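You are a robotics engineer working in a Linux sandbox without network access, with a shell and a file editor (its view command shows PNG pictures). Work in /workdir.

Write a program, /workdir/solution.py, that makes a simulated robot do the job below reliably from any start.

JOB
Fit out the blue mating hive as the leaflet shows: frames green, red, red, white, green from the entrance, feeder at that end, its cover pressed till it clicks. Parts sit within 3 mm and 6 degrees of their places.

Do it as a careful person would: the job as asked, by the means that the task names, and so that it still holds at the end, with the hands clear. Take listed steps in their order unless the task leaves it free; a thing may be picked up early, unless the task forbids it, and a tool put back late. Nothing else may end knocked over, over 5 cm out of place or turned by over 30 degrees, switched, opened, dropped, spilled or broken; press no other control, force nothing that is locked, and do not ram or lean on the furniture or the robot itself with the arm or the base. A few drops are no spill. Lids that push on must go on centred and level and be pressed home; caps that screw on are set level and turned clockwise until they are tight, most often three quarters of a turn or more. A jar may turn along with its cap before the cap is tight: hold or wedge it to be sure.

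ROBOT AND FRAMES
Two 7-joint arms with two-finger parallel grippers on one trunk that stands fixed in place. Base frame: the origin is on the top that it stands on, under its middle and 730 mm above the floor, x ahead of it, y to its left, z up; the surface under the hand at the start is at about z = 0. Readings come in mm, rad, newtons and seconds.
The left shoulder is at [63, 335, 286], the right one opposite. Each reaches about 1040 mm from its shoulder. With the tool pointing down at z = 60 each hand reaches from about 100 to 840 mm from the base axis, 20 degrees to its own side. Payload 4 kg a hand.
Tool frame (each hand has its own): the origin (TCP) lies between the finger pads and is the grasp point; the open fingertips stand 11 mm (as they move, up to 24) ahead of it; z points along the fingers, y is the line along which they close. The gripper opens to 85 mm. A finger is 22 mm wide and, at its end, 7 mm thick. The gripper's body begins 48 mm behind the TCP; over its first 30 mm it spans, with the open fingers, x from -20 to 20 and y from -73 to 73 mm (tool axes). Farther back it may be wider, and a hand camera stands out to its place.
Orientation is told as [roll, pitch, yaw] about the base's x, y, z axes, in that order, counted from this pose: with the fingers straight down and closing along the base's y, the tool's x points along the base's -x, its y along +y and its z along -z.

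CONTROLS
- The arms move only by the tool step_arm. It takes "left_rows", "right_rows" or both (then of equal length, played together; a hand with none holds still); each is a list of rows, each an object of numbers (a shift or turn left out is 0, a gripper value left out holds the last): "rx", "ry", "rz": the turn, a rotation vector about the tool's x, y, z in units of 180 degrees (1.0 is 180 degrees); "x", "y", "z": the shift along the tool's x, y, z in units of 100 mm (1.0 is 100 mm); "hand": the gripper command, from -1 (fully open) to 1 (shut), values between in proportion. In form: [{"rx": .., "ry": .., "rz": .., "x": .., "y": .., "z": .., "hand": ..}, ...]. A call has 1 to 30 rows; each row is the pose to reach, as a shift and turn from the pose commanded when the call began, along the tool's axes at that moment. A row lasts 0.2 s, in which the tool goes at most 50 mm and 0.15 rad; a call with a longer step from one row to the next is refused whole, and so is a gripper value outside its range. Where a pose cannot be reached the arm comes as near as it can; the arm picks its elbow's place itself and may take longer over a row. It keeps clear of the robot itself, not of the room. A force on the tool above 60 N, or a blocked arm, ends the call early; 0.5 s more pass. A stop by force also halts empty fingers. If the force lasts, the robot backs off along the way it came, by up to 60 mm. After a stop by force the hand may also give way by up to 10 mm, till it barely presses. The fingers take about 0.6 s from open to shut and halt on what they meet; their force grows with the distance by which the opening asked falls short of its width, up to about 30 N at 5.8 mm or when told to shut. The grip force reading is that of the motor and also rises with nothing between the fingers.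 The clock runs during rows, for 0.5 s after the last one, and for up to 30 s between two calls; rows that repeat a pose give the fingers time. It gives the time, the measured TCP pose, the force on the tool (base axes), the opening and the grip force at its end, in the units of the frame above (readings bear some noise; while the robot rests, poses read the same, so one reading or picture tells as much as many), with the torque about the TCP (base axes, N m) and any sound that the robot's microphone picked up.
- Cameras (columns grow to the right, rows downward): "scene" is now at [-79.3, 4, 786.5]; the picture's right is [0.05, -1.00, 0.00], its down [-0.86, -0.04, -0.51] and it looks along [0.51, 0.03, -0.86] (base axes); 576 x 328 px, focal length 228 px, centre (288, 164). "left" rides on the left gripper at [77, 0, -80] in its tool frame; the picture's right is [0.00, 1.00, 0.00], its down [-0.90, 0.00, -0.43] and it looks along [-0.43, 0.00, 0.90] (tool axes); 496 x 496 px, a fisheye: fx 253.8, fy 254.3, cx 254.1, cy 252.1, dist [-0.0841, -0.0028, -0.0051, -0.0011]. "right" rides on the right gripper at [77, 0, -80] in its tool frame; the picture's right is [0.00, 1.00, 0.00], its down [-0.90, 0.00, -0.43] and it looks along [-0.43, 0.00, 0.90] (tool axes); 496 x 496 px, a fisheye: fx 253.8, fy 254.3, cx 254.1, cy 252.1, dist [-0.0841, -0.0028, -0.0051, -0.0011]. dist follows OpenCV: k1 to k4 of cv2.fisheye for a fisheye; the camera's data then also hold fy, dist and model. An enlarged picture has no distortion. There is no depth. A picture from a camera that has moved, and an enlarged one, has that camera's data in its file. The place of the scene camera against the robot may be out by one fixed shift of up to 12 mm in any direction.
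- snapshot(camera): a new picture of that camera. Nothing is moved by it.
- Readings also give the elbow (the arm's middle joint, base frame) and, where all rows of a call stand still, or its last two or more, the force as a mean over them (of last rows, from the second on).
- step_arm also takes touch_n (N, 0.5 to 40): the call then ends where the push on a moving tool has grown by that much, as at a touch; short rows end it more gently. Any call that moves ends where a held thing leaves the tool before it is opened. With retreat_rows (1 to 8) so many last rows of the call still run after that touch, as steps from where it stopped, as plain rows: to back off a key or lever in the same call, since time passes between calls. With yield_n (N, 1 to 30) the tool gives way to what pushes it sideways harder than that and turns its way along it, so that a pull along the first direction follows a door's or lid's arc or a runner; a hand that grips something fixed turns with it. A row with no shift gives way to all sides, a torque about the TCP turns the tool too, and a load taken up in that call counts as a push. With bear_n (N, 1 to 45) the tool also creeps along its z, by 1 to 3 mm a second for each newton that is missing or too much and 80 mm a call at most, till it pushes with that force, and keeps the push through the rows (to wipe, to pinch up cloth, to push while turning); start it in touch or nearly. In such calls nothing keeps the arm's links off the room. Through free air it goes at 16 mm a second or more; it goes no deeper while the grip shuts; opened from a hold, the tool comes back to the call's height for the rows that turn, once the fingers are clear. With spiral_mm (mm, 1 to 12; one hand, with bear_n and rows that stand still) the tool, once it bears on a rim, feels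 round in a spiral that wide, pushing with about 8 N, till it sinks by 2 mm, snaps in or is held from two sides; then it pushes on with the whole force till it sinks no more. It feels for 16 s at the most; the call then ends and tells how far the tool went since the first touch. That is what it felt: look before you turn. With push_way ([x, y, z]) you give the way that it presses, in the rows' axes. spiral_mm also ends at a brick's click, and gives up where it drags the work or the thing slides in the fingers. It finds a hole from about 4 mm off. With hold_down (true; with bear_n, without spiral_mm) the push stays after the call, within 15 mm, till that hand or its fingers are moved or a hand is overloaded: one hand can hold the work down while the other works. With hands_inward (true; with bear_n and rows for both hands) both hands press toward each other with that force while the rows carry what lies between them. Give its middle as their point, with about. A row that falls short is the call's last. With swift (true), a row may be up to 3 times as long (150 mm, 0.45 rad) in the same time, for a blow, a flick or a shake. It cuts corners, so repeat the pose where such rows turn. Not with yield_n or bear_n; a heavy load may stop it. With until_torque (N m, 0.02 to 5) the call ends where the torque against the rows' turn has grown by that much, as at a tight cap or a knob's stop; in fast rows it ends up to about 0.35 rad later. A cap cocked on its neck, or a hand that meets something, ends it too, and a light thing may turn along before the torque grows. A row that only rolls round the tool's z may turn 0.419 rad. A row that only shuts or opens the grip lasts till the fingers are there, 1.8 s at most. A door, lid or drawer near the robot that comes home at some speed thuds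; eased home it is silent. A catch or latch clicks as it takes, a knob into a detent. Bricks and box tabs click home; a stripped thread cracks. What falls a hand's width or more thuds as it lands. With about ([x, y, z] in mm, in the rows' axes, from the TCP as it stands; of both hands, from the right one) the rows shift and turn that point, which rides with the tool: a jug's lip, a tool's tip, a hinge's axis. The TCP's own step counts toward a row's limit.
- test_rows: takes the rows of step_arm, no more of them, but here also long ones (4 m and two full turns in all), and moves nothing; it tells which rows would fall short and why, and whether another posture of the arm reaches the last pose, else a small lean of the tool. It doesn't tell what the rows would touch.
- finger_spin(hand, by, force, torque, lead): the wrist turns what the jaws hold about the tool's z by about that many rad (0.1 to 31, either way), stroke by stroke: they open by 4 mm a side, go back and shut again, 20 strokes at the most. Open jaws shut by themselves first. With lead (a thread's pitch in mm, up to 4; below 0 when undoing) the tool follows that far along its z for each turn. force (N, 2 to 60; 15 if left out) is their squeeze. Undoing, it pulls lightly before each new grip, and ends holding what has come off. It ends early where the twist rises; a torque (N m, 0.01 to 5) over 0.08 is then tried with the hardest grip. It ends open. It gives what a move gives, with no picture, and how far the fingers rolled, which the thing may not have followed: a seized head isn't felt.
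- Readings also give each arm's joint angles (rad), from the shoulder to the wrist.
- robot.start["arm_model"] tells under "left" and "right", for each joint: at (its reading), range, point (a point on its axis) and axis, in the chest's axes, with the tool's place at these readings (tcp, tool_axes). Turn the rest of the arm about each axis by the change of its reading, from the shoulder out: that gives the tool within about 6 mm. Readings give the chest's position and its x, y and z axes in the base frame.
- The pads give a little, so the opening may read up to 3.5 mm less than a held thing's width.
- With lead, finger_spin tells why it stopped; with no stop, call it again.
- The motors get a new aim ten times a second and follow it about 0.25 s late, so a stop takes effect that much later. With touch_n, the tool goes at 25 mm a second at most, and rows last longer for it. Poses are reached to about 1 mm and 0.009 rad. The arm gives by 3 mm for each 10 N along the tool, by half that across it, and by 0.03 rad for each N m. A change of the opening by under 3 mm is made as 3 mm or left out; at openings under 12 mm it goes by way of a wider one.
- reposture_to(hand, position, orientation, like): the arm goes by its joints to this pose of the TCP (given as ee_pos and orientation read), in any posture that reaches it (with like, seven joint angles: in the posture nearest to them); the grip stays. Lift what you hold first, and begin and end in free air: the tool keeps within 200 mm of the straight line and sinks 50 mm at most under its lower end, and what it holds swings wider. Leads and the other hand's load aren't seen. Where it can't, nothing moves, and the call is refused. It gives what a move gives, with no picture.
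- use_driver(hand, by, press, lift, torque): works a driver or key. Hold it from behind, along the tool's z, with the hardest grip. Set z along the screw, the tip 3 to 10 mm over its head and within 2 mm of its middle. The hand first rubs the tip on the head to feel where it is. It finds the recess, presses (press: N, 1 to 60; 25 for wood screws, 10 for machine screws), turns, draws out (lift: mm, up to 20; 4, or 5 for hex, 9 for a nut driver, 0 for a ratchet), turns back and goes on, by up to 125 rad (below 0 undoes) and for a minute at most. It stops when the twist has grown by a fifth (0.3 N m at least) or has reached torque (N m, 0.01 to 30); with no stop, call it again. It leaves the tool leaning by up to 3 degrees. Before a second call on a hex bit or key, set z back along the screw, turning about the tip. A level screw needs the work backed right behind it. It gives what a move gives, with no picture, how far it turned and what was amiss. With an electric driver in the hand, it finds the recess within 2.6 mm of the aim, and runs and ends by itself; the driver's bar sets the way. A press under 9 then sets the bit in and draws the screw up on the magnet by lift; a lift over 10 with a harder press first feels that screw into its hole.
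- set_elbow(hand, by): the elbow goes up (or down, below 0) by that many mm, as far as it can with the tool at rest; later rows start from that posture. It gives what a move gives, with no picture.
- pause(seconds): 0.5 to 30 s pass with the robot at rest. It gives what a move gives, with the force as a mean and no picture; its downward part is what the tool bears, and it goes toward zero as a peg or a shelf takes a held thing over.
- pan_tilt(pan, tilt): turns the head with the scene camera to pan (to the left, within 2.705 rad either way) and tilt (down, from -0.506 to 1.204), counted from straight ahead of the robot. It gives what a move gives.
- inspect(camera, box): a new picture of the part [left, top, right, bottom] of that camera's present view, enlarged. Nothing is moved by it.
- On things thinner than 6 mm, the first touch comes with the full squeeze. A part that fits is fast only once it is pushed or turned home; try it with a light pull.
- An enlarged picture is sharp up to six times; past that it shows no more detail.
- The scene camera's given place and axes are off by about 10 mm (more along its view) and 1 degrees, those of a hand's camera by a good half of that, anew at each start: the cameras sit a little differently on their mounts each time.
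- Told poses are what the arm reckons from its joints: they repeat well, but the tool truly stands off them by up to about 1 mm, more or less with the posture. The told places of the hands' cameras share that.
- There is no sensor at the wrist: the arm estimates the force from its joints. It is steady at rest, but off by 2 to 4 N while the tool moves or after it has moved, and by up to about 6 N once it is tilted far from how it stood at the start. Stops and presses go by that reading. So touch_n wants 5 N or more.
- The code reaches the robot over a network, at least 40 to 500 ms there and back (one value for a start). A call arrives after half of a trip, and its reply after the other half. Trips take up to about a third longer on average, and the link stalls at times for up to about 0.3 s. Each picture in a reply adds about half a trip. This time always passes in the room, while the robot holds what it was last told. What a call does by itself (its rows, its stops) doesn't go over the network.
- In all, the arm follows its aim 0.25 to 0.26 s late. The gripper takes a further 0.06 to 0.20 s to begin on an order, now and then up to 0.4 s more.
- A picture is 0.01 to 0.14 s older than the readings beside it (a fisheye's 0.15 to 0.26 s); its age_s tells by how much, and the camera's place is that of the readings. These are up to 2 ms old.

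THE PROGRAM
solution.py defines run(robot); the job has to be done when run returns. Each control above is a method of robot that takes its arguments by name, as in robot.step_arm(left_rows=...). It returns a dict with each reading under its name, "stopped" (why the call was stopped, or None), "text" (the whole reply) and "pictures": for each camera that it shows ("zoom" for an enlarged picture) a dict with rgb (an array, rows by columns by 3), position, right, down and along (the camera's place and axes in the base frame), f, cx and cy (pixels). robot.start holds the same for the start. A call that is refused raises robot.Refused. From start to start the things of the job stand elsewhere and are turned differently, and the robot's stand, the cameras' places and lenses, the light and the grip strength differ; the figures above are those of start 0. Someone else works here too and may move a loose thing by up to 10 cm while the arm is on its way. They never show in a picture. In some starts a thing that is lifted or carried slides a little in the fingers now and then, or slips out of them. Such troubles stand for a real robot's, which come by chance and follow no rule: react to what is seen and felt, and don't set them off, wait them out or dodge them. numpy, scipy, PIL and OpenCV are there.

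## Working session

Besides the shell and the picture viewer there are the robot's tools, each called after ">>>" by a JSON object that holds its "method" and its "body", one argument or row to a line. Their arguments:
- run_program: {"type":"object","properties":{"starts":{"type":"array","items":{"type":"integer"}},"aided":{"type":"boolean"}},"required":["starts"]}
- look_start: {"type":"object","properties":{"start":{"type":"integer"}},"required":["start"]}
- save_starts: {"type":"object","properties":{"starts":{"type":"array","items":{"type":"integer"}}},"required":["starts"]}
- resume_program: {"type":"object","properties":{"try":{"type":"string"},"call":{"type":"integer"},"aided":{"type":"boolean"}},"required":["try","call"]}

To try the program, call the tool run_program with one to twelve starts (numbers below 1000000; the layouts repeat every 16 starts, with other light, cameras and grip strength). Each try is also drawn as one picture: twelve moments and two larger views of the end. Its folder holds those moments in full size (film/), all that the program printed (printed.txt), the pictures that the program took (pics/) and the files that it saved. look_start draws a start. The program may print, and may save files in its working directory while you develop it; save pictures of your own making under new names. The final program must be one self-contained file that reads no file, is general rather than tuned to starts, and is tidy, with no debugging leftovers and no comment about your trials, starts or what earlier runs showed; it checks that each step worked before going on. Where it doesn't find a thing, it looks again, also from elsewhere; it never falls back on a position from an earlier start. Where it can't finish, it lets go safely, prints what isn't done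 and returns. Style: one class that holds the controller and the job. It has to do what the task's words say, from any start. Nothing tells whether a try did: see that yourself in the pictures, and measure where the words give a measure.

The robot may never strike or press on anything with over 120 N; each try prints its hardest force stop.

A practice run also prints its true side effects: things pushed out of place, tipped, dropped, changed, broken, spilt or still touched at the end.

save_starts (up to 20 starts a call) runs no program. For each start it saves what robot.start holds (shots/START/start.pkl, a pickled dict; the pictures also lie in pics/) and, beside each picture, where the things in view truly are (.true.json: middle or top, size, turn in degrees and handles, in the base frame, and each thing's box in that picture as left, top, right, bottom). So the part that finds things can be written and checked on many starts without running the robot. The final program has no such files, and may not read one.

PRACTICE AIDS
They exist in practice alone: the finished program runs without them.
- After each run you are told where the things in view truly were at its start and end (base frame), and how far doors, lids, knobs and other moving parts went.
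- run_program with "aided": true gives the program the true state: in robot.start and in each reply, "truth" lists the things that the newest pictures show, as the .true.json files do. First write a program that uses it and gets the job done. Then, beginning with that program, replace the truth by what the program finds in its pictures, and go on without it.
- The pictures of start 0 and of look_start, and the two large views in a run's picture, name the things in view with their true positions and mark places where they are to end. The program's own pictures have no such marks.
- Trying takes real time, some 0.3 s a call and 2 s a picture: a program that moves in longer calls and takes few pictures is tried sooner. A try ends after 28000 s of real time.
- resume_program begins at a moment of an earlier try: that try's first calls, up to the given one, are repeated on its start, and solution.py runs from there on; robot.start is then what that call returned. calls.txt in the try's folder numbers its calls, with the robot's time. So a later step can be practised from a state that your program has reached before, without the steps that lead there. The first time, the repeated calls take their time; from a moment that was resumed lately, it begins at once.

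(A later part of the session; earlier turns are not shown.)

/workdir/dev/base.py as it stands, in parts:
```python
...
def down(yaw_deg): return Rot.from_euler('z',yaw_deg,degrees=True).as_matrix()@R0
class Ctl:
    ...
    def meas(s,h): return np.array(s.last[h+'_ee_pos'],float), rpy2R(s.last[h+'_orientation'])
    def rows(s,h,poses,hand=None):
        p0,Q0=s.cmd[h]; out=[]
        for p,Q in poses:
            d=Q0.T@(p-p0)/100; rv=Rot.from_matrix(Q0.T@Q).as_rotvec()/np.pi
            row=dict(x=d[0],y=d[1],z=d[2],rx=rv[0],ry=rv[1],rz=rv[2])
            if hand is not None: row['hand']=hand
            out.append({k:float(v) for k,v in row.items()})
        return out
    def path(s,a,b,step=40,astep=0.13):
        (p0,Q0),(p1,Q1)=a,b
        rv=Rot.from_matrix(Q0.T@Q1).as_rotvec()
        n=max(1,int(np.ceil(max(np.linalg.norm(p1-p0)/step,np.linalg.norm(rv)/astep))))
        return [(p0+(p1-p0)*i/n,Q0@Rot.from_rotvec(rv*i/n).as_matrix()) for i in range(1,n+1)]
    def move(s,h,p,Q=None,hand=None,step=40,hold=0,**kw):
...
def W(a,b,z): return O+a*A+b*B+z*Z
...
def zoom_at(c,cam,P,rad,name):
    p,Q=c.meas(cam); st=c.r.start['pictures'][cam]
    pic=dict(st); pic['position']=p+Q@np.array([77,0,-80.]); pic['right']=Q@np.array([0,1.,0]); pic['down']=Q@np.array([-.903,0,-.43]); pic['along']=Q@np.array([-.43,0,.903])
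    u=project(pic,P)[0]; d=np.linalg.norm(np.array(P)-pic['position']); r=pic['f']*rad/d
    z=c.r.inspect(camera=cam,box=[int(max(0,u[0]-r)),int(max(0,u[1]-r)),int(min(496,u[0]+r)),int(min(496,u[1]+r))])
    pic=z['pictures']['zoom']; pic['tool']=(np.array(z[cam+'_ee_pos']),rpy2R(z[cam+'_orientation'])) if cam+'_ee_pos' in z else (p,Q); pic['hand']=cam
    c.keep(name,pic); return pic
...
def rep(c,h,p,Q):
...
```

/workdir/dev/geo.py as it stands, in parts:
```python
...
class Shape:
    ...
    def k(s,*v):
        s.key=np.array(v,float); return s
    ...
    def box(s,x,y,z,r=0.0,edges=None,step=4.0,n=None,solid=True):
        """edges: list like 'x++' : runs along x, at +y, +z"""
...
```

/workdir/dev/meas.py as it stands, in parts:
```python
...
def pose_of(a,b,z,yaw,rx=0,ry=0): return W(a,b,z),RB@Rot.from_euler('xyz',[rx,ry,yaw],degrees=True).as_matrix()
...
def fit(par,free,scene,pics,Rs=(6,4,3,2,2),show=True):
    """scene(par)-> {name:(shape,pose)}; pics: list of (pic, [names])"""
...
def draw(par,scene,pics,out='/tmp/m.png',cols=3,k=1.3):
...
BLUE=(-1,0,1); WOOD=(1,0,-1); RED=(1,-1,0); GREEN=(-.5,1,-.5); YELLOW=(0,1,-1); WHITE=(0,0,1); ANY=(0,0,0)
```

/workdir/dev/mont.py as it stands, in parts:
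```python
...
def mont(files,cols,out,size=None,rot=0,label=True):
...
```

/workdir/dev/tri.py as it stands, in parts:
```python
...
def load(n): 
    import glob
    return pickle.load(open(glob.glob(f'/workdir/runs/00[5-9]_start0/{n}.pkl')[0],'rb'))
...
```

View /tmp/m.png

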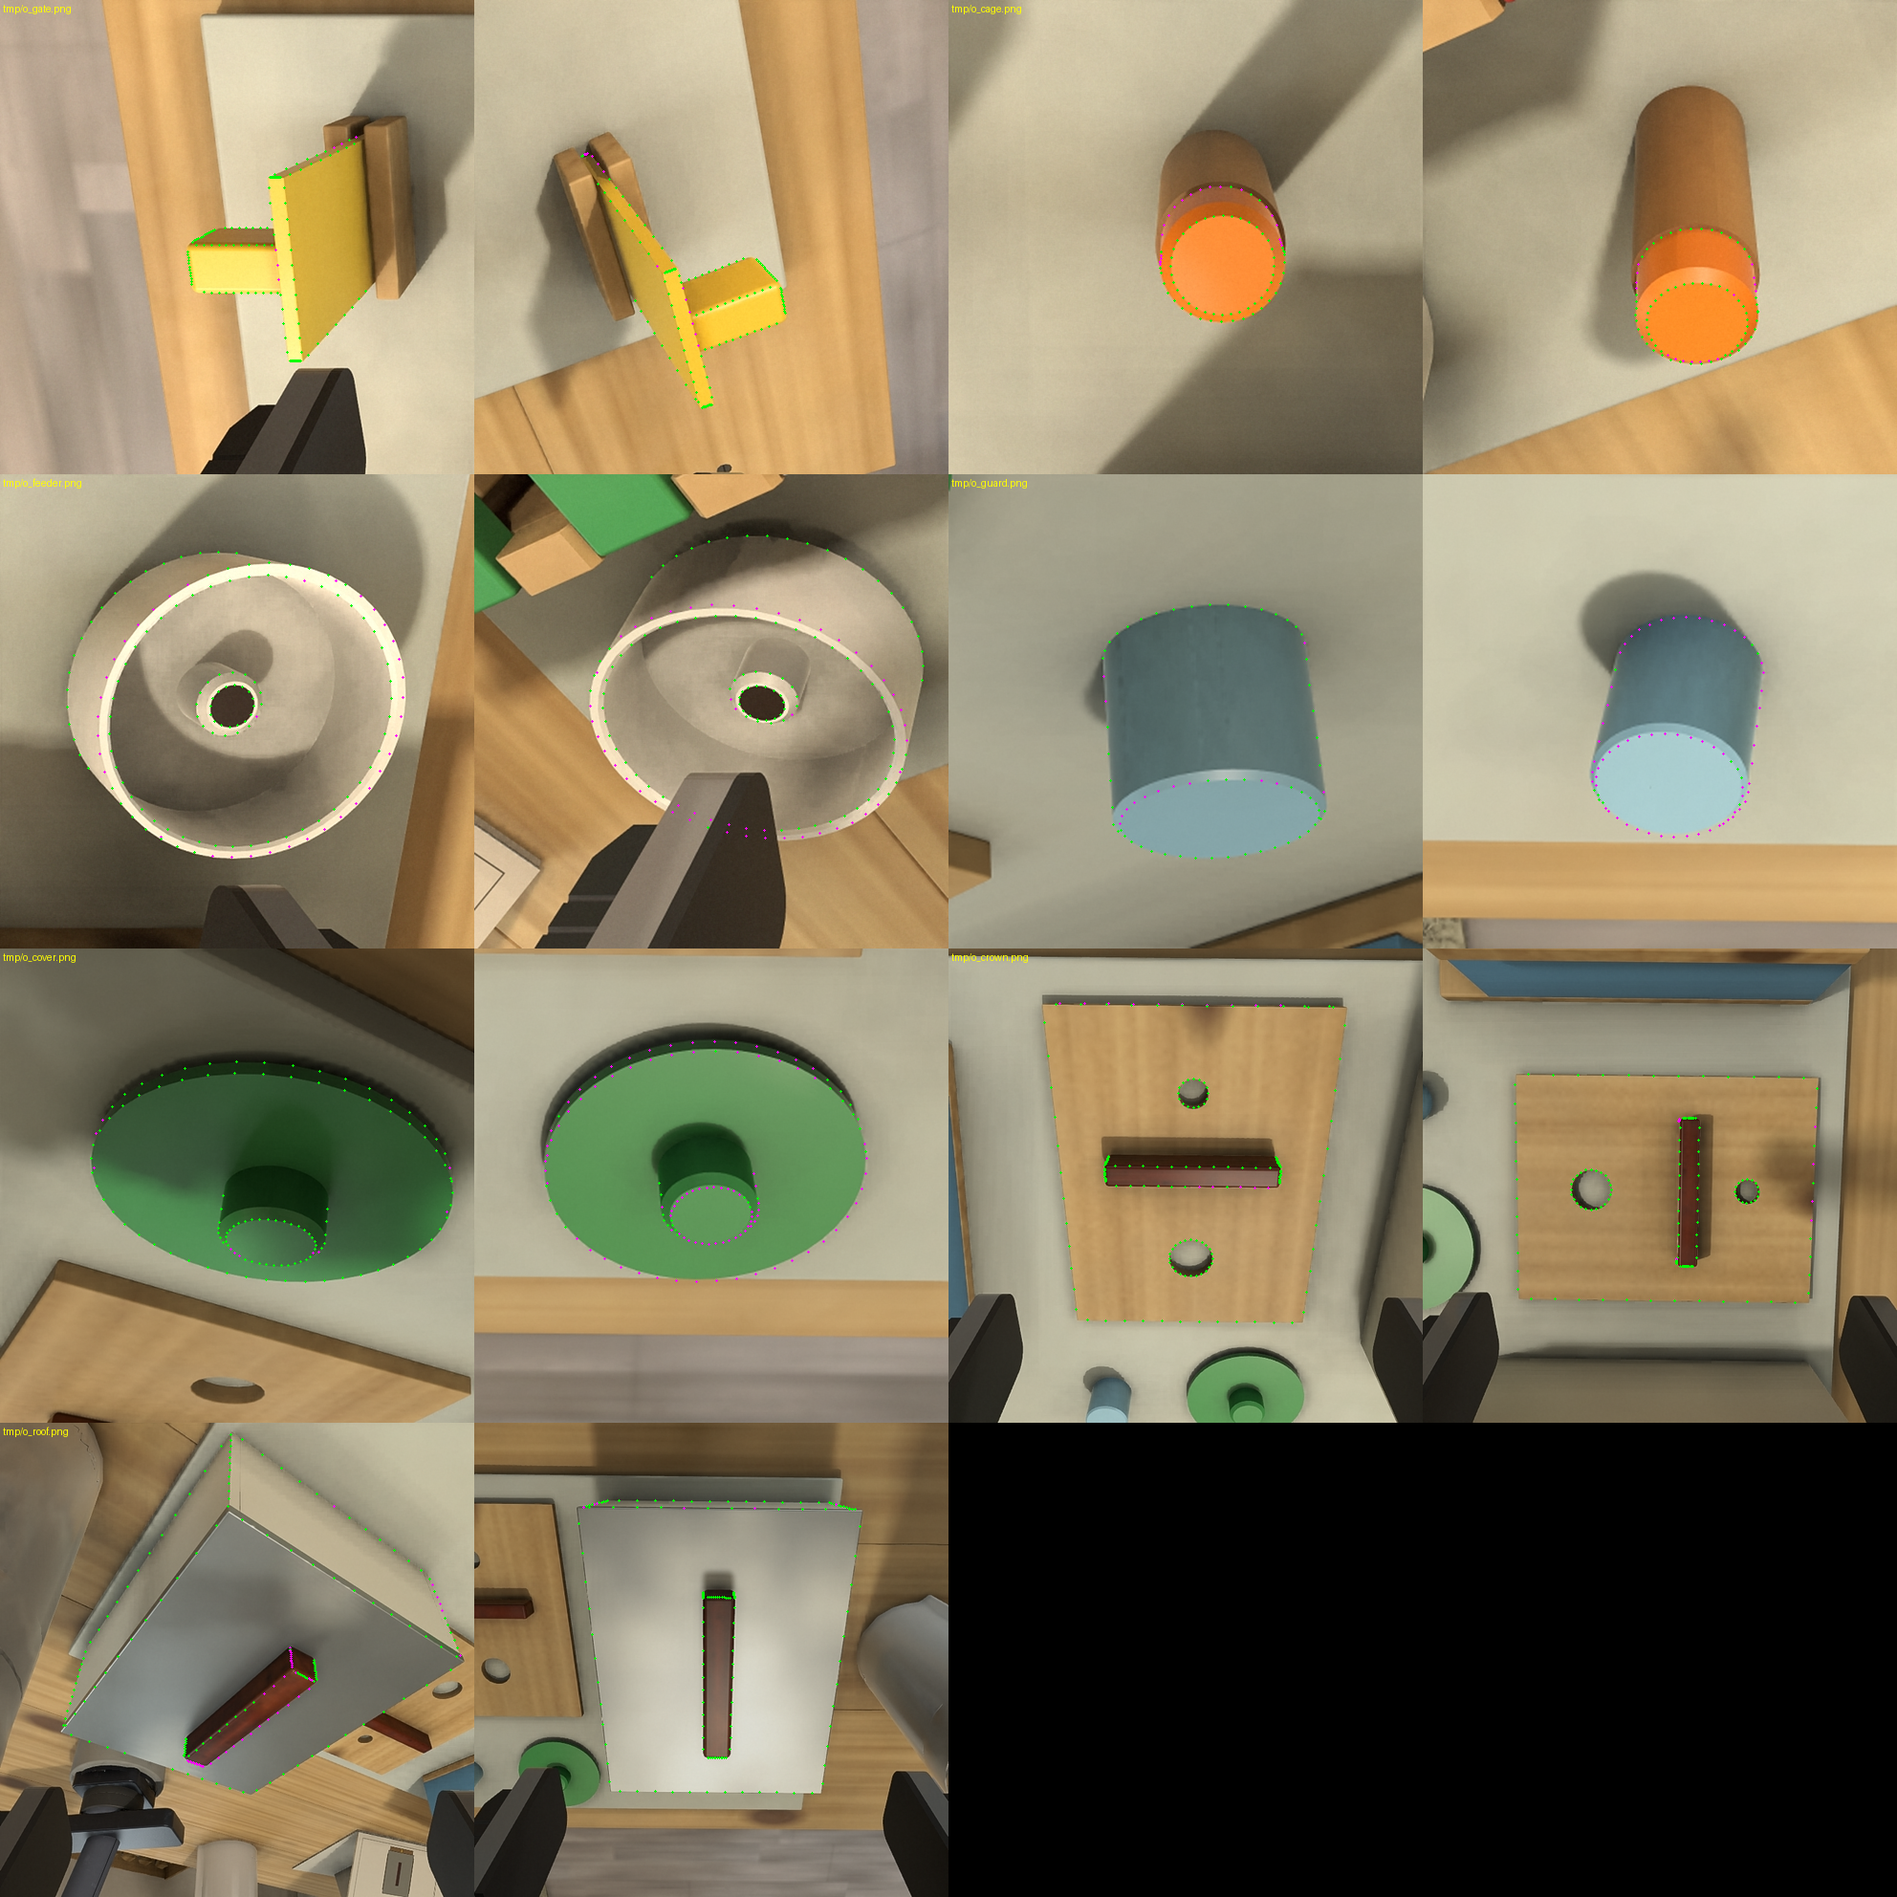

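```bash
cd /workdir; cat > dev/m7.py <<'E'
exec(open('/workdir/dev/meas.py').read())
par=pickle.load(open('/tmp/par_1.pkl','rb'))
def guides(p):
    s=Shape().k(*WOOD)
    for sg in(-1,1):
        s.box((sg*p['g0'],sg*p['g1']),(99.5,p['gy']),(10,p['gz']),1,['y++','y-+','x++','x-+','z++','z-+','z'+'-+'[sg>0]+'-'],n=8)
        s.box((sg*p['l0'],sg*p['g0']),(p['ly'],p['gy']),(10,p['gz']),1,['y'+'+-'[sg>0]+'+','x++','x-+','z'+'+-'[sg>0]+'+','z'+'+-'[sg>0]+'-'],n=8)
    s.box((-77,77),(-99.5,p['LY']),(0,10),1.5,['x++','y++','y-+'],n=20)
    s.k(*BLUE).box((-77,77),(-99.5,99.5),(10,133),0,['x++','x+-'])
    return s
par.update(g0=25.7,g1=32,gy=108.5,gz=50,l0=19,ly=105,LY=130.3)
scene=lambda p:{'s':(guides(p),pose_of(p['ha'],p['hb'],12,p['hyaw']))}
pics=[(load(n),['s']) for n in 'Lh0 La1 Lb1 Rc1 Rd1 l_hive'.split()]
fit(par,'g0 g1 gy gz l0 ly LY'.split(),scene,pics,(6,4,3,3,2)); draw(par,scene,pics[:4],'/tmp/o1.png',4,1)
def sp(p):
    s=Shape().k(*WOOD)
    for sg in(-1,1):
        for y in(-52.5,-17.5,17.5,52.5):
            s.box((sg*p['s0'],sg*73),(y-p['sw'],y+p['sw']),(p['sz0'],p['sz1']),p['sr'],['x++','x-+','y'+'-+'[sg>0]+'+','y'+'+-'[sg>0]+'-','z'+'+-'[sg>0]+'+','z'+'+-'[sg>0]+'-'],n=3)
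        s.box((-73,73),(sg*p['e0'],sg*95.5),(p['ez0'],p['ez1']),0,['x'+'-+'[sg>0]+'+','x'+'+-'[sg>0]+'+','x'+'+-'[sg>0]+'-'])
        s.boxes+=[(np.array([min(sg*73,sg*77),-99.5,0]),np.array([max(sg*73,sg*77),99.5,132.]),0),(np.array([-77,min(sg*95.5,sg*99.5),0]),np.array([77,max(sg*95.5,sg*99.5),132.]),0)]
    return s
par.update(s0=65,sw=7.5,sz0=115,sz1=125,sr=1,e0=87.5,ez0=115,ez1=125)
scene=lambda p:{'s':(sp(p),pose_of(p['ha'],p['hb'],12,p['hyaw']))}
pics=[(load(n),['s']) for n in 'Ra1 Ri0 Rj0 Rc0 Re1 Rk0 Ra0 Rb0 Rd0 La0'.split()]
fit(par,'s0 sw sz0 sz1 e0 ez0 ez1'.split(),scene,pics,(6,4,3,3,2)); draw(par,scene,pics[:4],'/tmp/o2.png',4,1)
def fr(p):
    s=Shape().k(*RED).box((-p['fx'],p['fx']),(-p['fy'],p['fy']),(p['fz0'],100),1)
    s.k(*ANY)
    for sg in(-1,1): s.box((sg*p['b0'],sg*p['b1']),(-p['by'],p['by']),(0,90),0.5,['z++','z-+','z+-','z--'])
    s.box((-p['b0'],p['b0']),(-p['cy'],p['cy']),(0,90),0,[])
    return s
par.update(fx=72,fy=9,fz0=90,b0=52,b1=57,by=8,cy=7,fa=240,fb=40,fa2=240,fb2=-100,fz=19)
scene=lambda p:{'s':(fr(p),pose_of(p['fa'],p['fb'],p['fz'],0)),'t':(fr(p),pose_of(p['fa2'],p['fb2'],p['fz'],0))}
pics=[(load(n),k) for n,k in (('Ro0','s'),('Rr0','t'),('Rp0','st'),('Ro1','s'),('Rq0','st'),('Rp1','s'),('Rq1','s'))]
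fit(par,'fx fy fz0 b0 b1 by fa fb fa2 fb2 fz'.split(),scene,pics,(5,4,3,3,2)); draw(par,scene,pics[:4],'/tmp/o3.png',4,1)
import sys; sys.path.insert(0,'dev'); from mont import mont; mont(['/tmp/o1.png','/tmp/o2.png','/tmp/o3.png'],1,'/tmp/m.png')
E
python3 dev/m7.py | sed "s/'s', //g"
```

```text
g0=25.52(0.01), g1=33.11(0.01), gy=108.18(0.01), gz=49.78(0.02), l0=18.76(0.01), ly=105.21(0.01), LY=130.46(0.02)
med res [(124, 0.54), (125, 0.58), (59, 0.41), (124, 0.43), (79, 0.57), (177, 0.7)]
s0=64.92(0.02), sw=7.99(0.01), sz0=114.28(0.05), sz1=123.60(0.04), e0=87.43(0.02), ez0=115.14(0.08), ez1=124.84(0.07)
med res [(50, 0.38), (21, 0.18), (21, 0.25), (154, 0.24), (46, 0.67), (26, 0.22), (153, 0.18), (136, 0.35), (131, 0.16), (151, 0.15)]
fx=71.96(0.01), fy=9.03(0.01), fz0=90.01(0.05), b0=52.02(0.02), b1=57.88(0.02), by=8.88(0.02), fa=240.18(0.01), fb=39.85(0.01), fa2=239.95(0.02), fb2=-99.95(0.02), fz=18.92(0.03)
med res [(118, 0.31), ('t', 121, 0.27), (148, 0.26), ('t', 149, 0.42), (31, 0.35), (146, 0.46), ('t', 146, 0.39), (67, 0.71), (64, 0.36)]
```

View /tmp/m.png

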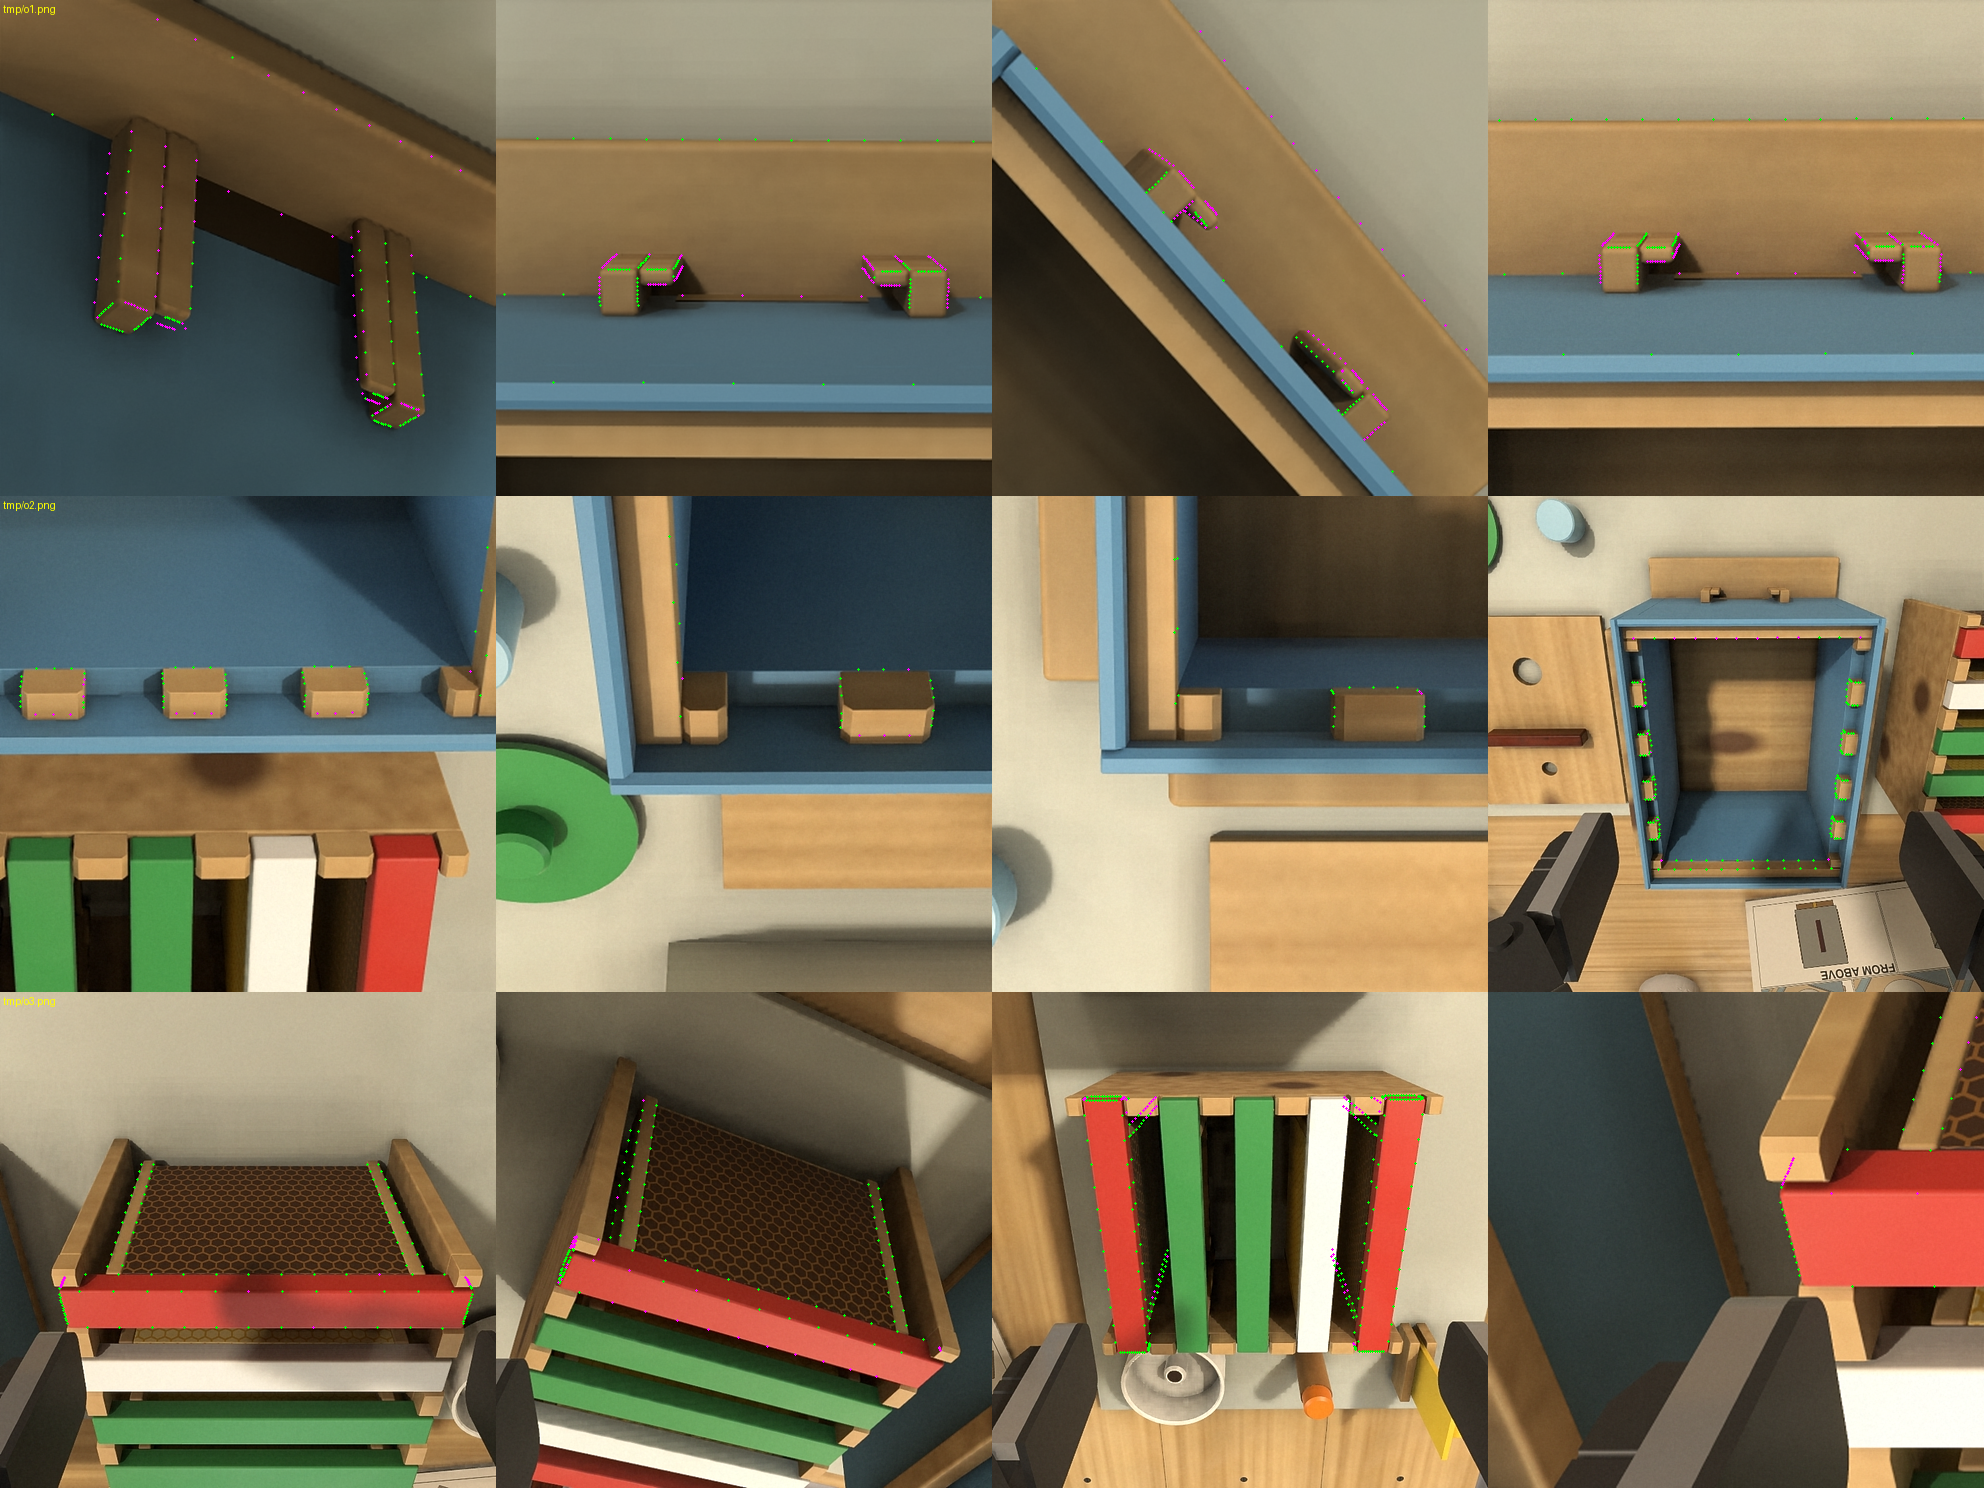

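```bash
cd /workdir; cat >> dev/base.py <<'E'
def exact(c,h,p,Q,hand=None,n=3,verbose=True):
    for i in range(n):
        pm,Qm=c.meas(h); e=p-pm; a=Rot.from_matrix(Q@Qm.T).as_rotvec()
        if verbose: print('   exact',i,np.round(e,2),np.round(np.degrees(a),2))
        if np.linalg.norm(e)<.2 and np.linalg.norm(a)<.0015: break
        p0,Q0=c.cmd[h]; t=(p0+e,Rot.from_rotvec(a).as_matrix()@Q0)
        c.last=c.r.step_arm(**{h+'_rows':c.rows(h,[t,t],hand)}); c.cmd[h]=t
def grip(c,h,w):
    c.last=c.r.step_arm(**{h+'_rows':[{'hand':float(1-2*w/85)}]})
    print('   grip',w,'->',c.last[h+'_grip_width'],c.last[h+'_grasp_force'],c.last[h+'_wrist_force'],c.last['time_s'],[l for l in c.last['text'].split('\n') if 'sound' in l.lower()])
E
cat > dev/e1.py <<'E'
def lean(Q,d): return Rot.from_rotvec(np.radians(d)*np.cross([0,0,-1],B)).as_matrix()@Q
def run(robot):
    c=Ctl(robot)
    c.move('left',[300,400,380])
    rep(c,'right',[480,-230,380],down(-45))
    rep(c,'right',[600,-230,300],down(-135))
    HA,HB=30.1,-40.15
    def pp(name,h,src,dst,Q,w,carry,Qd=None,up=110,ropen=None,press=None):
        Qd=Q if Qd is None else Qd
        print('==',name)
        c.move(h,c.cmd[h][0],Q)
        pre=src+Z*up
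        if name in('gate','cage'): pre=src+Z*(45 if name=='gate' else 70)
        c.move(h,np.r_[(pre-B*40)[:2],max(c.cmd[h][0][2],pre[2])] if name not in('gate','cage','feeder') else W(340,ab(src)[1],200),Q,hand=1-2*(w+14)/85)
        c.move(h,pre,Q)
        zoom_at(c,h,src-Z*24,80,name+'_pre')
        c.move(h,src,Q,step=20); exact(c,h,src,Q)
        grip(c,h,0)
        c.move(h,pre,Q,step=15)
        p,Qm=c.meas(h); zoom_at(c,h,p+Qm[:,2]*30,75,name+'_held')
        if name in('gate','cage','feeder'): c.move(h,W(345,ab(src)[1]+(10 if name=='gate' else 0),carry if name!='gate' else 180),Q)
        c.move(h,np.r_[c.cmd[h][0][:2],carry],Q) if name!='gate' else None
        c.move(h,np.r_[dst[:2],carry],Qd)
        hov=dst+Z*{'gate':46,'crown':14,'cage':56,'feeder':12,'guard':24,'cover':10,'roof':50}.get(name,22)
        c.move(h,hov,Qd,step=20); exact(c,h,hov,Qd)
        p,Qm=c.meas(h); zoom_at(c,h,p+Qm[:,2]*40,110,name+'_hov')
        if name=='gate': zoom_at(c,h,W(HA,HB+102,62),45,name+'_hov2')
        cur=c.cmd[h]
        r=c.move(h,cur[0]+dst-hov-Z*4,cur[1],step=4,touch_n=6)
        print('   seat dz',c.meas(h)[0]-dst,r['stopped'],[l for l in r['text'].split('\n') if 'sound' in l.lower()])
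        c.last=robot.pause(seconds=0.5); print('   after',c.meas(h)[0]-dst,c.last[h+'_wrist_force'])
        if press:
            c.last=robot.step_arm(**{h+'_rows':[{}]*15},bear_n=press); print(c.last['text'][-700:]); print('   after',c.meas(h)[0]-dst,c.last[h+'_wrist_force']); c.cmd[h]=c.meas(h)
        grip(c,h,w+(ropen or 10))
        print('   open',c.meas(h)[0]-dst)
        c.move(h,c.cmd[h][0]+Z*70,step=20)
        zoom_at(c,h,W(HA,HB,140) if name!='gate' else dst-Z*40,130,name+'_done')
        c.move(h,np.r_[c.cmd[h][0][:2],max(c.cmd[h][0][2],230)])
    Q=lean(down(-135),16)
    tip=lambda P,Q:P-Q[:,2]*24
    Qs=Rot.from_rotvec(np.radians(-1.3)*A).as_matrix()@Q
    Qs=Q; Q=Rot.from_rotvec(np.radians(1.3)*A).as_matrix()@Qs
    pp('gate','right',tip(W(395.25,102.6+30+1.65,12+73-.7),Qs),tip(W(HA,HB+100.1+30,22+73),Q),Qs,14,190,Q)
    for i,(b,y) in enumerate(((-65,70),(-100,35),(40,0),(5,-35),(-30,-70))):
        Q=down(-45 if i%2 else 135)
        Q=down(135)
        pp(f'frame{i}','right',tip(W(240.05,b-.05,107),Q),tip(W(HA,HB+y,125),Q),Q,16,260,ropen=6 if abs(y)>60 else 10)
    c.move('right',W(340,-30,280),down(-179))
    rep(c,'left',W(-165,-50,280),down(135))
    Q=down(135)
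    pp('crown','left',tip(W(-164.75,-64.1,22),Q),tip(W(HA,HB-14,137+10),Q),Q,12,230)
    c.move('left',W(-160,110,280),down(-179))
    Q=lean(down(-135),4)
    pp('cage','right',tip(W(395.25,19.8,67),Q),tip(W(HA,HB-52.5,146),Q),Q,22,230)
    Q=down(-135)
    pp('feeder','right',tip(W(395,-90.2,29),Q),tip(W(HA,HB+47,144+7),Q),Q,18,215)
    c.move('right',W(340,-30,280))
    pp('guard','left',tip(W(-109.7,115,19),Q),tip(W(HA,HB+47,147+7),Q),Q,28,230)
    pp('cover','left',tip(W(-204.6,115.1,19.5),Q),tip(W(HA,HB+47,176+4.5),Q),Q,24,230,press=40)
    c.move('left',W(-160,50,280))
    pp('roof','left',tip(W(-365,-40.2,98),Q),tip(W(HA,HB,122+86),Q),Q,20,320)
def ab(P): P=np.array(P)-O; return np.array([P@A,P@B,P[2]])
E
cat dev/base.py dev/e1.py > solution.py
```

```text
(no output)
```

>>> {"method": "run_program", "body": {
  "starts": [0]
}}

```text
start 0: the program ran to its end; ended at 368 s after 300 calls; force stops 2, the hardest at 60 N; side effects: none; picture: runs/008_start0/film.png
truly, at the start (base frame, mm): entrance gate middle [819.0, -234.0, 57.0], turned 135.0 degrees; foundation frame middle [580.0, -255.0, 69.0], turned 135.0 degrees; brood frame middle [654.0, -180.0, 69.0], turned 135.0 degrees; brood frame middle [555.0, -279.0, 69.0], turned 135.0 degrees; honey store frame middle [629.0, -205.0, 69.0], turned 135.0 degrees; foundation frame middle [605.0, -230.0, 69.0], turned 135.0 degrees; crown board middle [304.0, 42.0, 25.0], turned 135.0 degrees; queen cage middle [750.0, -304.0, 47.0], turned 135.0 degrees; syrup feeder middle [672.0, -382.0, 35.0], turned 135.0 degrees; bee guard middle [460.0, 120.0, 25.0], turned 135.0 degrees; hive roof middle [170.0, 191.0, 64.0], turned 135.0 degrees; feeder cover middle [392.0, 187.0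, 22.0], turned 135.0 degrees; mating hive middle [460.0, -78.0, 79.0], turned 135.0 degrees; hive leaflet middle [382.0, -475.0, 133.0], turned 144.0 degrees; hive board middle [456.0, -39.0, 60.0], turned 135.0 degrees
truly, at the end (base frame, mm): entrance gate middle [531.0, -8.0, 67.0], turned 135.0 degrees; foundation frame middle [581.0, -255.0, 69.0], turned 135.0 degrees; brood frame middle [474.0, -66.0, 87.0], turned 135.0 degrees; honey store frame middle [386.0, -171.0, 155.0], turned 96.0 degrees; foundation frame middle [437.0, -103.0, 97.0], turned 135.0 degrees; crown board middle [450.0, -88.0, 162.0], turned 134.0 degrees; queen cage middle [468.0, -242.0, 21.0], turned -75.0 degrees; syrup feeder middle [484.0, -56.0, 163.0], turned 136.0 degrees; bee guard middle [485.0, -53.0, 166.0], turned 135.0 degrees; hive roof middle [448.0, -88.0, 207.0], turned 135.0 degrees; feeder cover middle [487.0, -53.0, 189.0], turned 135.0 degrees; mating hive middle [460.0, -79.0, 79.0], turned 135.0 degrees; hive board middle [456.0, -39.0, 60.0], turned 135.0 degrees; hive leaflet middle [382.0, -475.0, 133.0], turned 144.0 degrees
F [1.4, -0.5, -1.3] w 33.6 0.0 q [1.096, -0.23, -0.044, 2.232, 0.0, 1.145, -1.932]
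left t 341.3 at [165.5 188.2 207.2] err [ -4.   -2.5 -24.8] ang [ 0.61 -0.04  0.41] F [0.2, -1.0, -0.6] w 33.6 0.1 q [1.028, -0.187, 0.075, 2.377, 0.026, 0.958, -1.763]
left t 346.3 at [166.7 187.5 126.4] err [-2.8 -3.2  4.4] ang [0.93 0.04 0.3 ] F [-0.9, -0.8, 2.3] w 33.6 0.0 q [-1.002, -0.374, -1.538, 2.527, -0.564, 0.719, -0.878]
   exact 0 [ 2.78  3.17 -4.4 ] [-0.93 -0.04 -0.3 ]
   exact 1 [ 1.48  2.87 -3.4 ] [-0.93 -0.04 -0.36]
   exact 2 [ 0.28  2.37 -3.1 ] [-0.57 -0.16 -0.01]
   grip 0 -> 20.0 29.7 [0.2, 0.2, 0.3] 349.7 []
left t 352.1 at [166.8 173.1 245.9] err [ -2.7 -17.6  13.9] ang [2.79 0.21 0.45] F [0.6, -1.3, -2.7] w 20.0 29.4 q [-0.557, -0.515, -0.962, 2.208, -0.387, 1.288, -1.012]
left t 353.6 at [167.1 168.5 333.2] err [ -2.4 -22.2  13.2] ang [3.2  0.38 0.57] F [-1.3, -0.4, -5.1] w 20.0 29.5 q [-0.487, -0.527, -0.813, 1.96, -0.323, 1.583, -1.045]
left t 356.4 at [ 450.5 -107.7  316.1] err [  1.6 -19.   -3.9] ang [3.08 0.42 0.57] F [0.3, -0.5, -3.9] w 20.0 30.2 q [-2.004, -0.897, -1.995, 0.693, -0.789, 1.88, -1.269]
left t 357.3 at [ 450.5 -104.2  280.1] err [  1.6 -15.5  -1.9] ang [2.63 0.38 0.73] F [2.9, 0.9, 1.1] w 20.0 29.6 q [-1.95, -0.911, -1.974, 0.843, -0.791, 1.772, -1.211]
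   exact 0 [-1.61 15.53  1.9 ] [-2.63 -0.38 -0.73]
   exact 1 [0.99 1.03 1.1 ] [-0.53 -0.28 -0.01]
   exact 2 [-0.21 -0.07  0.1 ] [-0.08  0.24 -0.01]
STOP stopped in row 6 (left hand): the force on the tool changed by as much as was asked; the commanded pose now lies on the row's line, as far along as the tool got
left t 363.0 at [449.6 -86.6 267.5] err [  1.5 -14.4  36.4] ang [2.55 0.87 0.75] F [1.2, -1.7, -0.1] w 20.0 29.7 q [-1.909, -0.871, -1.951, 1.023, -0.808, 1.667, -1.098]
   seat dz [ 0.70642315  2.07425138 35.5       ] stopped in row 6 (left hand): the force on the tool changed by as much as was asked; the commanded pose now lies on the row's line, as far along as the tool got []
   after [ 0.40642315  1.67425138 36.        ] [0.6, -1.5, 0.0]
   grip 30 -> 30.4 0.1 [-1.1, -1.6, -1.0] 365.8 []
   open [-0.79357685  0.57425138 35.2       ]
left t 367.1 at [447.8 -88.  337. ] err [-1.8 -1.4 -0.5] ang [ 0.57 -0.57  0.  ] F [-0.6, -0.2, -1.3] w 30.4 0.1 q [-1.967, -0.833, -1.936, 0.808, -0.805, 1.847, -1.182]
left t 368.1 at [447.8 -87.9 336.6] err [-1.8 -1.3 -0.9] ang [ 0.49 -0.49  0.  ] F [-0.5, -0.3, -1.2] w 30.4 0.1 q [-1.969, -0.833, -1.936, 0.808, -0.805, 1.847, -1.18]
```

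```bash
cd /workdir; cat runs/008*/printed.txt | sed 's/ q \[.*//' | grep -vE "^(right|left) t" | cut -c1-200 | head -150
```

```text
rep right t 9.0 [ 480.2 -230.   380.2] err [0.2 0.  0.2] [ 0.    0.24 -0.21] like 0.0 [ 0.23  0.28 -0.    1.29  0.    1.57  2.13]
rep right t 14.1 [ 599.9 -229.8  299.9] err [-0.1  0.2 -0.1] [-0.04 -0.2   0.13] like 0.0 [ 0.18  0.59 -0.    1.06  0.    1.49  0.6 ]
== gate
   exact 0 [ 0.14 -0.53 -0.03] [ 0.01 -0.17 -0.04]
   exact 1 [ 0.54  0.47 -0.03] [ 0.04  0.35 -0.05]
   exact 2 [-0.26 -0.53 -0.23] [ 0.01 -0.17 -0.04]
   grip 0 -> 14.0 30.0 [0.9, 0.0, 0.6] 23.4 []
   exact 0 [ 0.14 -0.13  0.71] [0.11 0.12 0.15]
   exact 1 [ 0.14 -0.23 -0.79] [0.11 0.12 0.15]
   exact 2 [-0.16  0.47  0.31] [-0.43 -0.42 -0.37]
STOP stopped in row 13 (right hand): the force on the tool changed by as much as was asked; the commanded pose now lies on the row's line, as far along as the tool got
   seat dz [0.85844988 0.82627811 1.08574081] stopped in row 13 (right hand): the force on the tool changed by as much as was asked; the commanded pose now lies on the row's line, as far along as the 
   after [0.75844988 0.82627811 0.88574081] [1.5, 0.8, 0.7]
   grip 24 -> 24.0 0.1 [2.7, 1.8, 0.7] 38.0 []
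   open [0.55844988 0.62627811 1.58574081]
== frame0
   exact 0 [-1.16  0.56 -5.6 ] [-0.    0.41 -0.1 ]
   exact 1 [-1.06  0.76 -5.2 ] [-0.85  0.85 -0.1 ]
   exact 2 [-3.06 -1.54 -5.3 ] [-0.08  0.49 -0.22]
   grip 0 -> 18.0 29.9 [1.6, 1.9, 3.3] 52.4 []
   exact 0 [ -2.01   3.02 -20.5 ] [-1.38  2.27 -0.12]
   exact 1 [-1.01 -1.48 -0.2 ] [-0.16 -0.   -0.28]
   exact 2 [-0.11  0.62 -0.4 ] [-0.16  0.    0.18]
STOP stopped in row 6 (right hand): the force on the tool changed by as much as was asked; the commanded pose now lies on the row's line, as far along as the tool got
   seat dz [0.80894847 0.7767767  6.4       ] stopped in row 6 (right hand): the force on the tool changed by as much as was asked; the commanded pose now lies on the row's line, as far along as the t
   after [0.90894847 0.7767767  6.4       ] [1.1, -0.1, 2.3]
   grip 22 -> 21.6 0.1 [0.0, -1.2, 2.0] 66.2 []
   open [0.60894847 0.3767767  6.4       ]
== frame1
   exact 0 [-1.51 -0.69 -4.8 ] [-0.49  0.48 -0.33]
   exact 1 [-1.01 -0.29 -4.7 ] [-0.32  0.65  0.12]
   exact 2 [-1.41 -0.39 -4.6 ] [-0.41  0.41  0.01]
   grip 0 -> 18.0 29.8 [0.1, 1.0, 26.1] 78.0 []
   exact 0 [-0.16  0.47  0.6 ] [-0.12 -0.2  -0.16]
   exact 1 [ 0.14 -0.83 -0.7 ] [-0.2  -0.12 -0.16]
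   exact 2 [ 0.04  0.17 -0.1 ] [0.28 0.44 0.3 ]
STOP stopped in row 7 (right hand): the force on the tool changed by as much as was asked; the commanded pose now lies on the row's line, as far along as the tool got
   seat dz [-0.04231419 -0.47448596  0.4       ] stopped in row 7 (right hand): the force on the tool changed by as much as was asked; the commanded pose now lies on the row's line, as far along as th
   after [ 0.05768581 -0.47448596  0.4       ] [1.8, 1.2, 2.2]
   grip 26 -> 26.4 0.1 [2.3, 1.1, 1.6] 92.1 []
   open [-0.04231419 -0.47448596  0.3       ]
== frame2
   exact 0 [-0.41 -1.19 -1.3 ] [ 0.    0.   -0.22]
   exact 1 [ 0.29 -1.49  0.8 ] [-0.24  0.08  0.18]
   exact 2 [-0.21 -0.59  1.3 ] [ 0.04 -0.36  0.18]
   grip 0 -> 18.0 29.8 [4.3, 3.4, 0.6] 103.5 []
   exact 0 [-0.51 -0.37  0.2 ] [-0.04 -0.2   0.07]
   exact 1 [ 0.79 -0.27  0.1 ] [-0.04 -0.2   0.07]
   exact 2 [-0.11  0.03 -0.6 ] [-0.16  0.32  0.13]
STOP stopped in row 7 (right hand): the force on the tool changed by as much as was asked; the commanded pose now lies on the row's line, as far along as the tool got
   seat dz [ 0.00642315 -0.32574862 -1.1       ] stopped in row 7 (right hand): the force on the tool changed by as much as was asked; the commanded pose now lies on the row's line, as far along as th
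   after [ 0.00642315 -0.32574862 -1.1       ] [2.0, 1.2, 0.8]
   grip 26 -> 26.4 0.1 [1.9, 1.0, 0.8] 119.2 []
   open [ 0.00642315 -0.32574862 -1.2       ]
== frame3
STOP stopped in row 6 (right hand): the force on the tool passed its limit at 60 N (the readings are from after the stop); the commanded pose is now the measured one
   exact 0 [ 0.24 -0.54 -5.7 ] [ 0.28 -0.12 -0.22]
   exact 1 [-0.46 -0.94 -5.2 ] [ 0.24 -0.08 -0.22]
   exact 2 [-0.96 -0.84 -5.2 ] [-0.08 -0.08  0.18]
   grip 0 -> 18.0 30.7 [-4.4, 1.6, 23.1] 131.1 []
STOP stopped in row 5 (right hand): the held thing left the tool; the commanded pose is now the measured one
   exact 0 [ 1.84 -4.52 -2.3 ] [ 0.08  0.32 -0.5 ]
   exact 1 [-0.36 -0.12 -1.5 ] [ 0.   0.  -0.1]
   exact 2 [-0.46 -0.22  0.2 ] [ 0.08  0.08 -0.1 ]
STOP stopped in row 5 (right hand): the force on the tool changed by as much as was asked; the commanded pose now lies on the row's line, as far along as the tool got
   seat dz [-1.14483951  0.32298872 13.5       ] stopped in row 5 (right hand): the force on the tool changed by as much as was asked; the commanded pose now lies on the row's line, as far along as th
   after [-0.44483951 -0.67701128 13.7       ] [-2.0, 4.3, 1.3]
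   grip 26 -> 26.0 0.1 [-2.0, 4.2, 2.5] 146.0 []
   open [-1.34483951  1.52298872 14.8       ]
== frame4
   exact 0 [-0.61  3.21 -5.3 ] [-0.08 -0.49  0.41]
   exact 1 [-0.81  2.31 -5.  ] [ 0.65 -0.08  0.07]
   exact 2 [-1.11  2.11 -5.  ] [ 0.2 -0.2 -0.1]
   grip 0 -> 18.0 29.8 [-0.8, -5.1, 22.7] 158.3 []
   exact 0 [-5.5  -2.17 -9.4 ] [-0.61  0.04  0.13]
   exact 1 [-5.   -1.97 -9.2 ] [-0.36  0.36  0.01]
   exact 2 [ 5.2   3.33 12.5 ] [ 0.41 -0.57 -0.22]
STOP stopped in row 2 (right hand): the force on the tool changed by as much as was asked; the commanded pose now lies on the row's line, as far along as the tool got
   seat dz [ 1.80389783  4.17172606 19.4       ] stopped in row 2 (right hand): the force on the tool changed by as much as was asked; the commanded pose now lies on the row's line, as far along as th
   after [ 1.80389783  4.17172606 19.4       ] [9.3, 7.9, 3.1]
   grip 22 -> 24.0 0.5 [4.7, 5.2, 7.7] 172.7 []
   open [ 4.30389783  6.47172606 23.        ]
rep left t 188.1 [303.8  41.8 279.9] err [-0.2 -0.5 -0.1] [ 0.2  0.2 -0.3] like 0.0 [ 0.86  0.2  -0.    1.73  0.    1.22 -0.08]
== crown
   exact 0 [ 0.08 -0.03 -0.3 ] [ 0.08 -0.08 -0.1 ]
   exact 1 [-0.12  0.27  0.5 ] [ 0.16  0.   -0.1 ]
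   exact 2 [ 0.08 -0.33 -0.2 ] [-0.2  -0.04  0.18]
   grip 0 -> 12.0 29.9 [0.7, 0.1, -1.7] 199.1 []
   exact 0 [-2.21 -1.27 -3.9 ] [ 0.49 -0.33  0.24]
   exact 1 [-2.11 -1.17 -1.5 ] [ 0.08  0.24 -0.22]
   exact 2 [-1.71 -0.77 -1.5 ] [ 0.08  0.24 -0.22]
STOP stopped in row 3 (left hand): the force on the tool changed by as much as was asked; the commanded pose now lies on the row's line, as far along as the tool got
   seat dz [ 2.30591809  1.07374631 16.9       ] stopped in row 3 (left hand): the force on the tool changed by as much as was asked; the commanded pose now lies on the row's line, as far along as the
   after [ 2.40591809  1.07374631 16.8       ] [1.7, 2.2, 1.5]
   grip 22 -> 22.4 0.1 [0.8, 0.5, -1.4] 212.0 []
   open [ 2.30591809  1.07374631 16.7       ]
== cage
   exact 0 [4.6  5.53 4.14] [ 0.8  -0.64 -0.06]
   exact 1 [-0.1  -0.17 -0.26] [-0.09  0.09  0.39]
   exact 2 [-0.2  -0.17 -0.36] [-0.17  0.17 -0.13]
   grip 0 -> 22.0 29.8 [1.2, 0.5, 1.9] 227.4 []
STOP stopped in row 9 (right hand): the held thing left the tool; the commanded pose is now the measured one
   exact 0 [-0.11 -0.28 -0.26] [ 0.07  0.09 -0.  ]
   exact 1 [-0.11 -0.28 -0.46] [ 0.07  0.09 -0.  ]
   exact 2 [-0.01  0.52  0.84] [ 0.07  0.09 -0.  ]
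STOP stopped in row 11 (right hand): the force on the tool changed by as much as was asked; the commanded pose now lies on the row's line, as far along as the tool got
   seat dz [-0.18666422 -0.11883599 21.85846279] stopped in row 11 (right hand): the force on the tool changed by as much as was asked; the commanded pose now lies on the row's line, as far along as t
   after [-0.18666422 -0.11883599 21.95846279] [2.2, 1.2, 1.3]
   grip 32 -> 32.0 0.0 [2.8, 1.3, 1.3] 242.4 []
   open [-0.18666422 -0.11883599 21.75846279]
== feeder
   exact 0 [ 0.13  0.41 -1.5 ] [ 0.16  0.08 -0.01]
   exact 1 [-0.57 -0.89  0.3 ] [ 0.16  0.08 -0.01]
   exact 2 [ 0.33  0.31 -0.1 ] [-0.32  0.08 -0.01]
   grip 0 -> 18.0 30.3 [1.5, 0.7, 0.3] 256.3 []
   exact 0 [-0.77 -0.54 -1.2 ] [ 0.12  0.2  -0.01]
   exact 1 [-0.17  0.16 -1.  ] [-0.04 -0.2   0.1 ]
   exact 2 [-0.17  0.06 -0.9 ] [-0.   -0.16  0.1 ]
STOP stopped in row 4 (right hand): the force on the tool changed by as much as was asked; the commanded pose now lies on the row's line, as far along as the tool got
   seat dz [ 0.47240444 -0.05976734  7.4       ] stopped in row 4 (right hand): the force on the tool changed by as much as was asked; the commanded pose now lies on the row's line, as far along as th
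   after [-0.42759556 -0.25976734  7.9       ] [1.5, 1.3, 2.0]
   grip 28 -> 27.6 0.1 [0.8, 1.3, 1.0] 270.4 []
   open [-1.12759556 -0.15976734  7.1       ]
== guard
   exact 0 [-0.35 -0.21  0.6 ] [-0.28  0.45  0.05]
   exact 1 [-0.45  0.79 -0.8 ] [ 0.28 -0.04 -0.01]
   exact 2 [0.65 0.19 0.6 ] [-0.24 -0.   -0.01]
   grip 0 -> 28.0 29.8 [0.1, -0.4, -0.6] 287.3 []
   exact 0 [0.83 0.56 0.9 ] [-0.36  0.53 -0.01]
   exact 1 [ 0.13 -0.24  0.1 ] [ 0.16  0.   -0.07]
   exact 2 [ 0.03  0.66 -0.2 ] [ 0.16  0.   -0.01]
STOP stopped in row 6 (left hand): the force on the tool changed by as much as was asked; the commanded pose now lies on the row's line, as far along as the tool got
   seat dz [0.47240444 0.04023266 9.5       ] stopped in row 6 (left hand): the force on the tool changed by as much as was asked; the commanded pose now lies on the row's line, as far along as the to
   after [ 0.47240444 -0.05976734  9.5       ] [0.3, 0.3, 0.0]
   grip 38 -> 38.0 0.1 [0.4, 0.3, -0.2] 302.5 []
   open [ 0.47240444 -0.05976734  9.5       ]
== cover
   exact 0 [-0.29  0.16  1.4 ] [ 0.16 -0.    0.05]
   exact 1 [ 0.01  0.16 -0.4 ] [ 0.16 -0.    0.05]
   exact 2 [ 0.11  0.16 -0.3 ] [ 0.16 -0.    0.05]
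   grip 0 -> 24.0 29.8 [0.0, 0.6, 1.2] 315.0 []
   exact 0 [-0.57 -1.64 -0.9 ] [ 0.28 -0.04 -0.13]
   exact 1 [-0.17 -0.64 -1.4 ] [0.12 0.12 0.28]
   exact 2 [-0.47 -0.34 -1.3 ] [-0.08  0.24 -0.07]
STOP stopped in row 4 (left hand): the force on the tool changed by as much as was asked; the commanded pose now lies on the row's line, as far along as the tool got
   seat dz [1.97240444 1.14023266 9.3       ] stopped in row 4 (left hand): the force on the tool changed by as much as was asked; the commanded pose now lies on the row's line, as far along as the to
   after [2.07240444 1.14023266 9.3       ] [1.6, 0.2, 2.2]
30.1
left_joint angles: [0.834, 0.7, 0.223, 1.164, -0.166, 1.29, -1.403]
left_elbow: [247.0, 132.0, 606.9]
```

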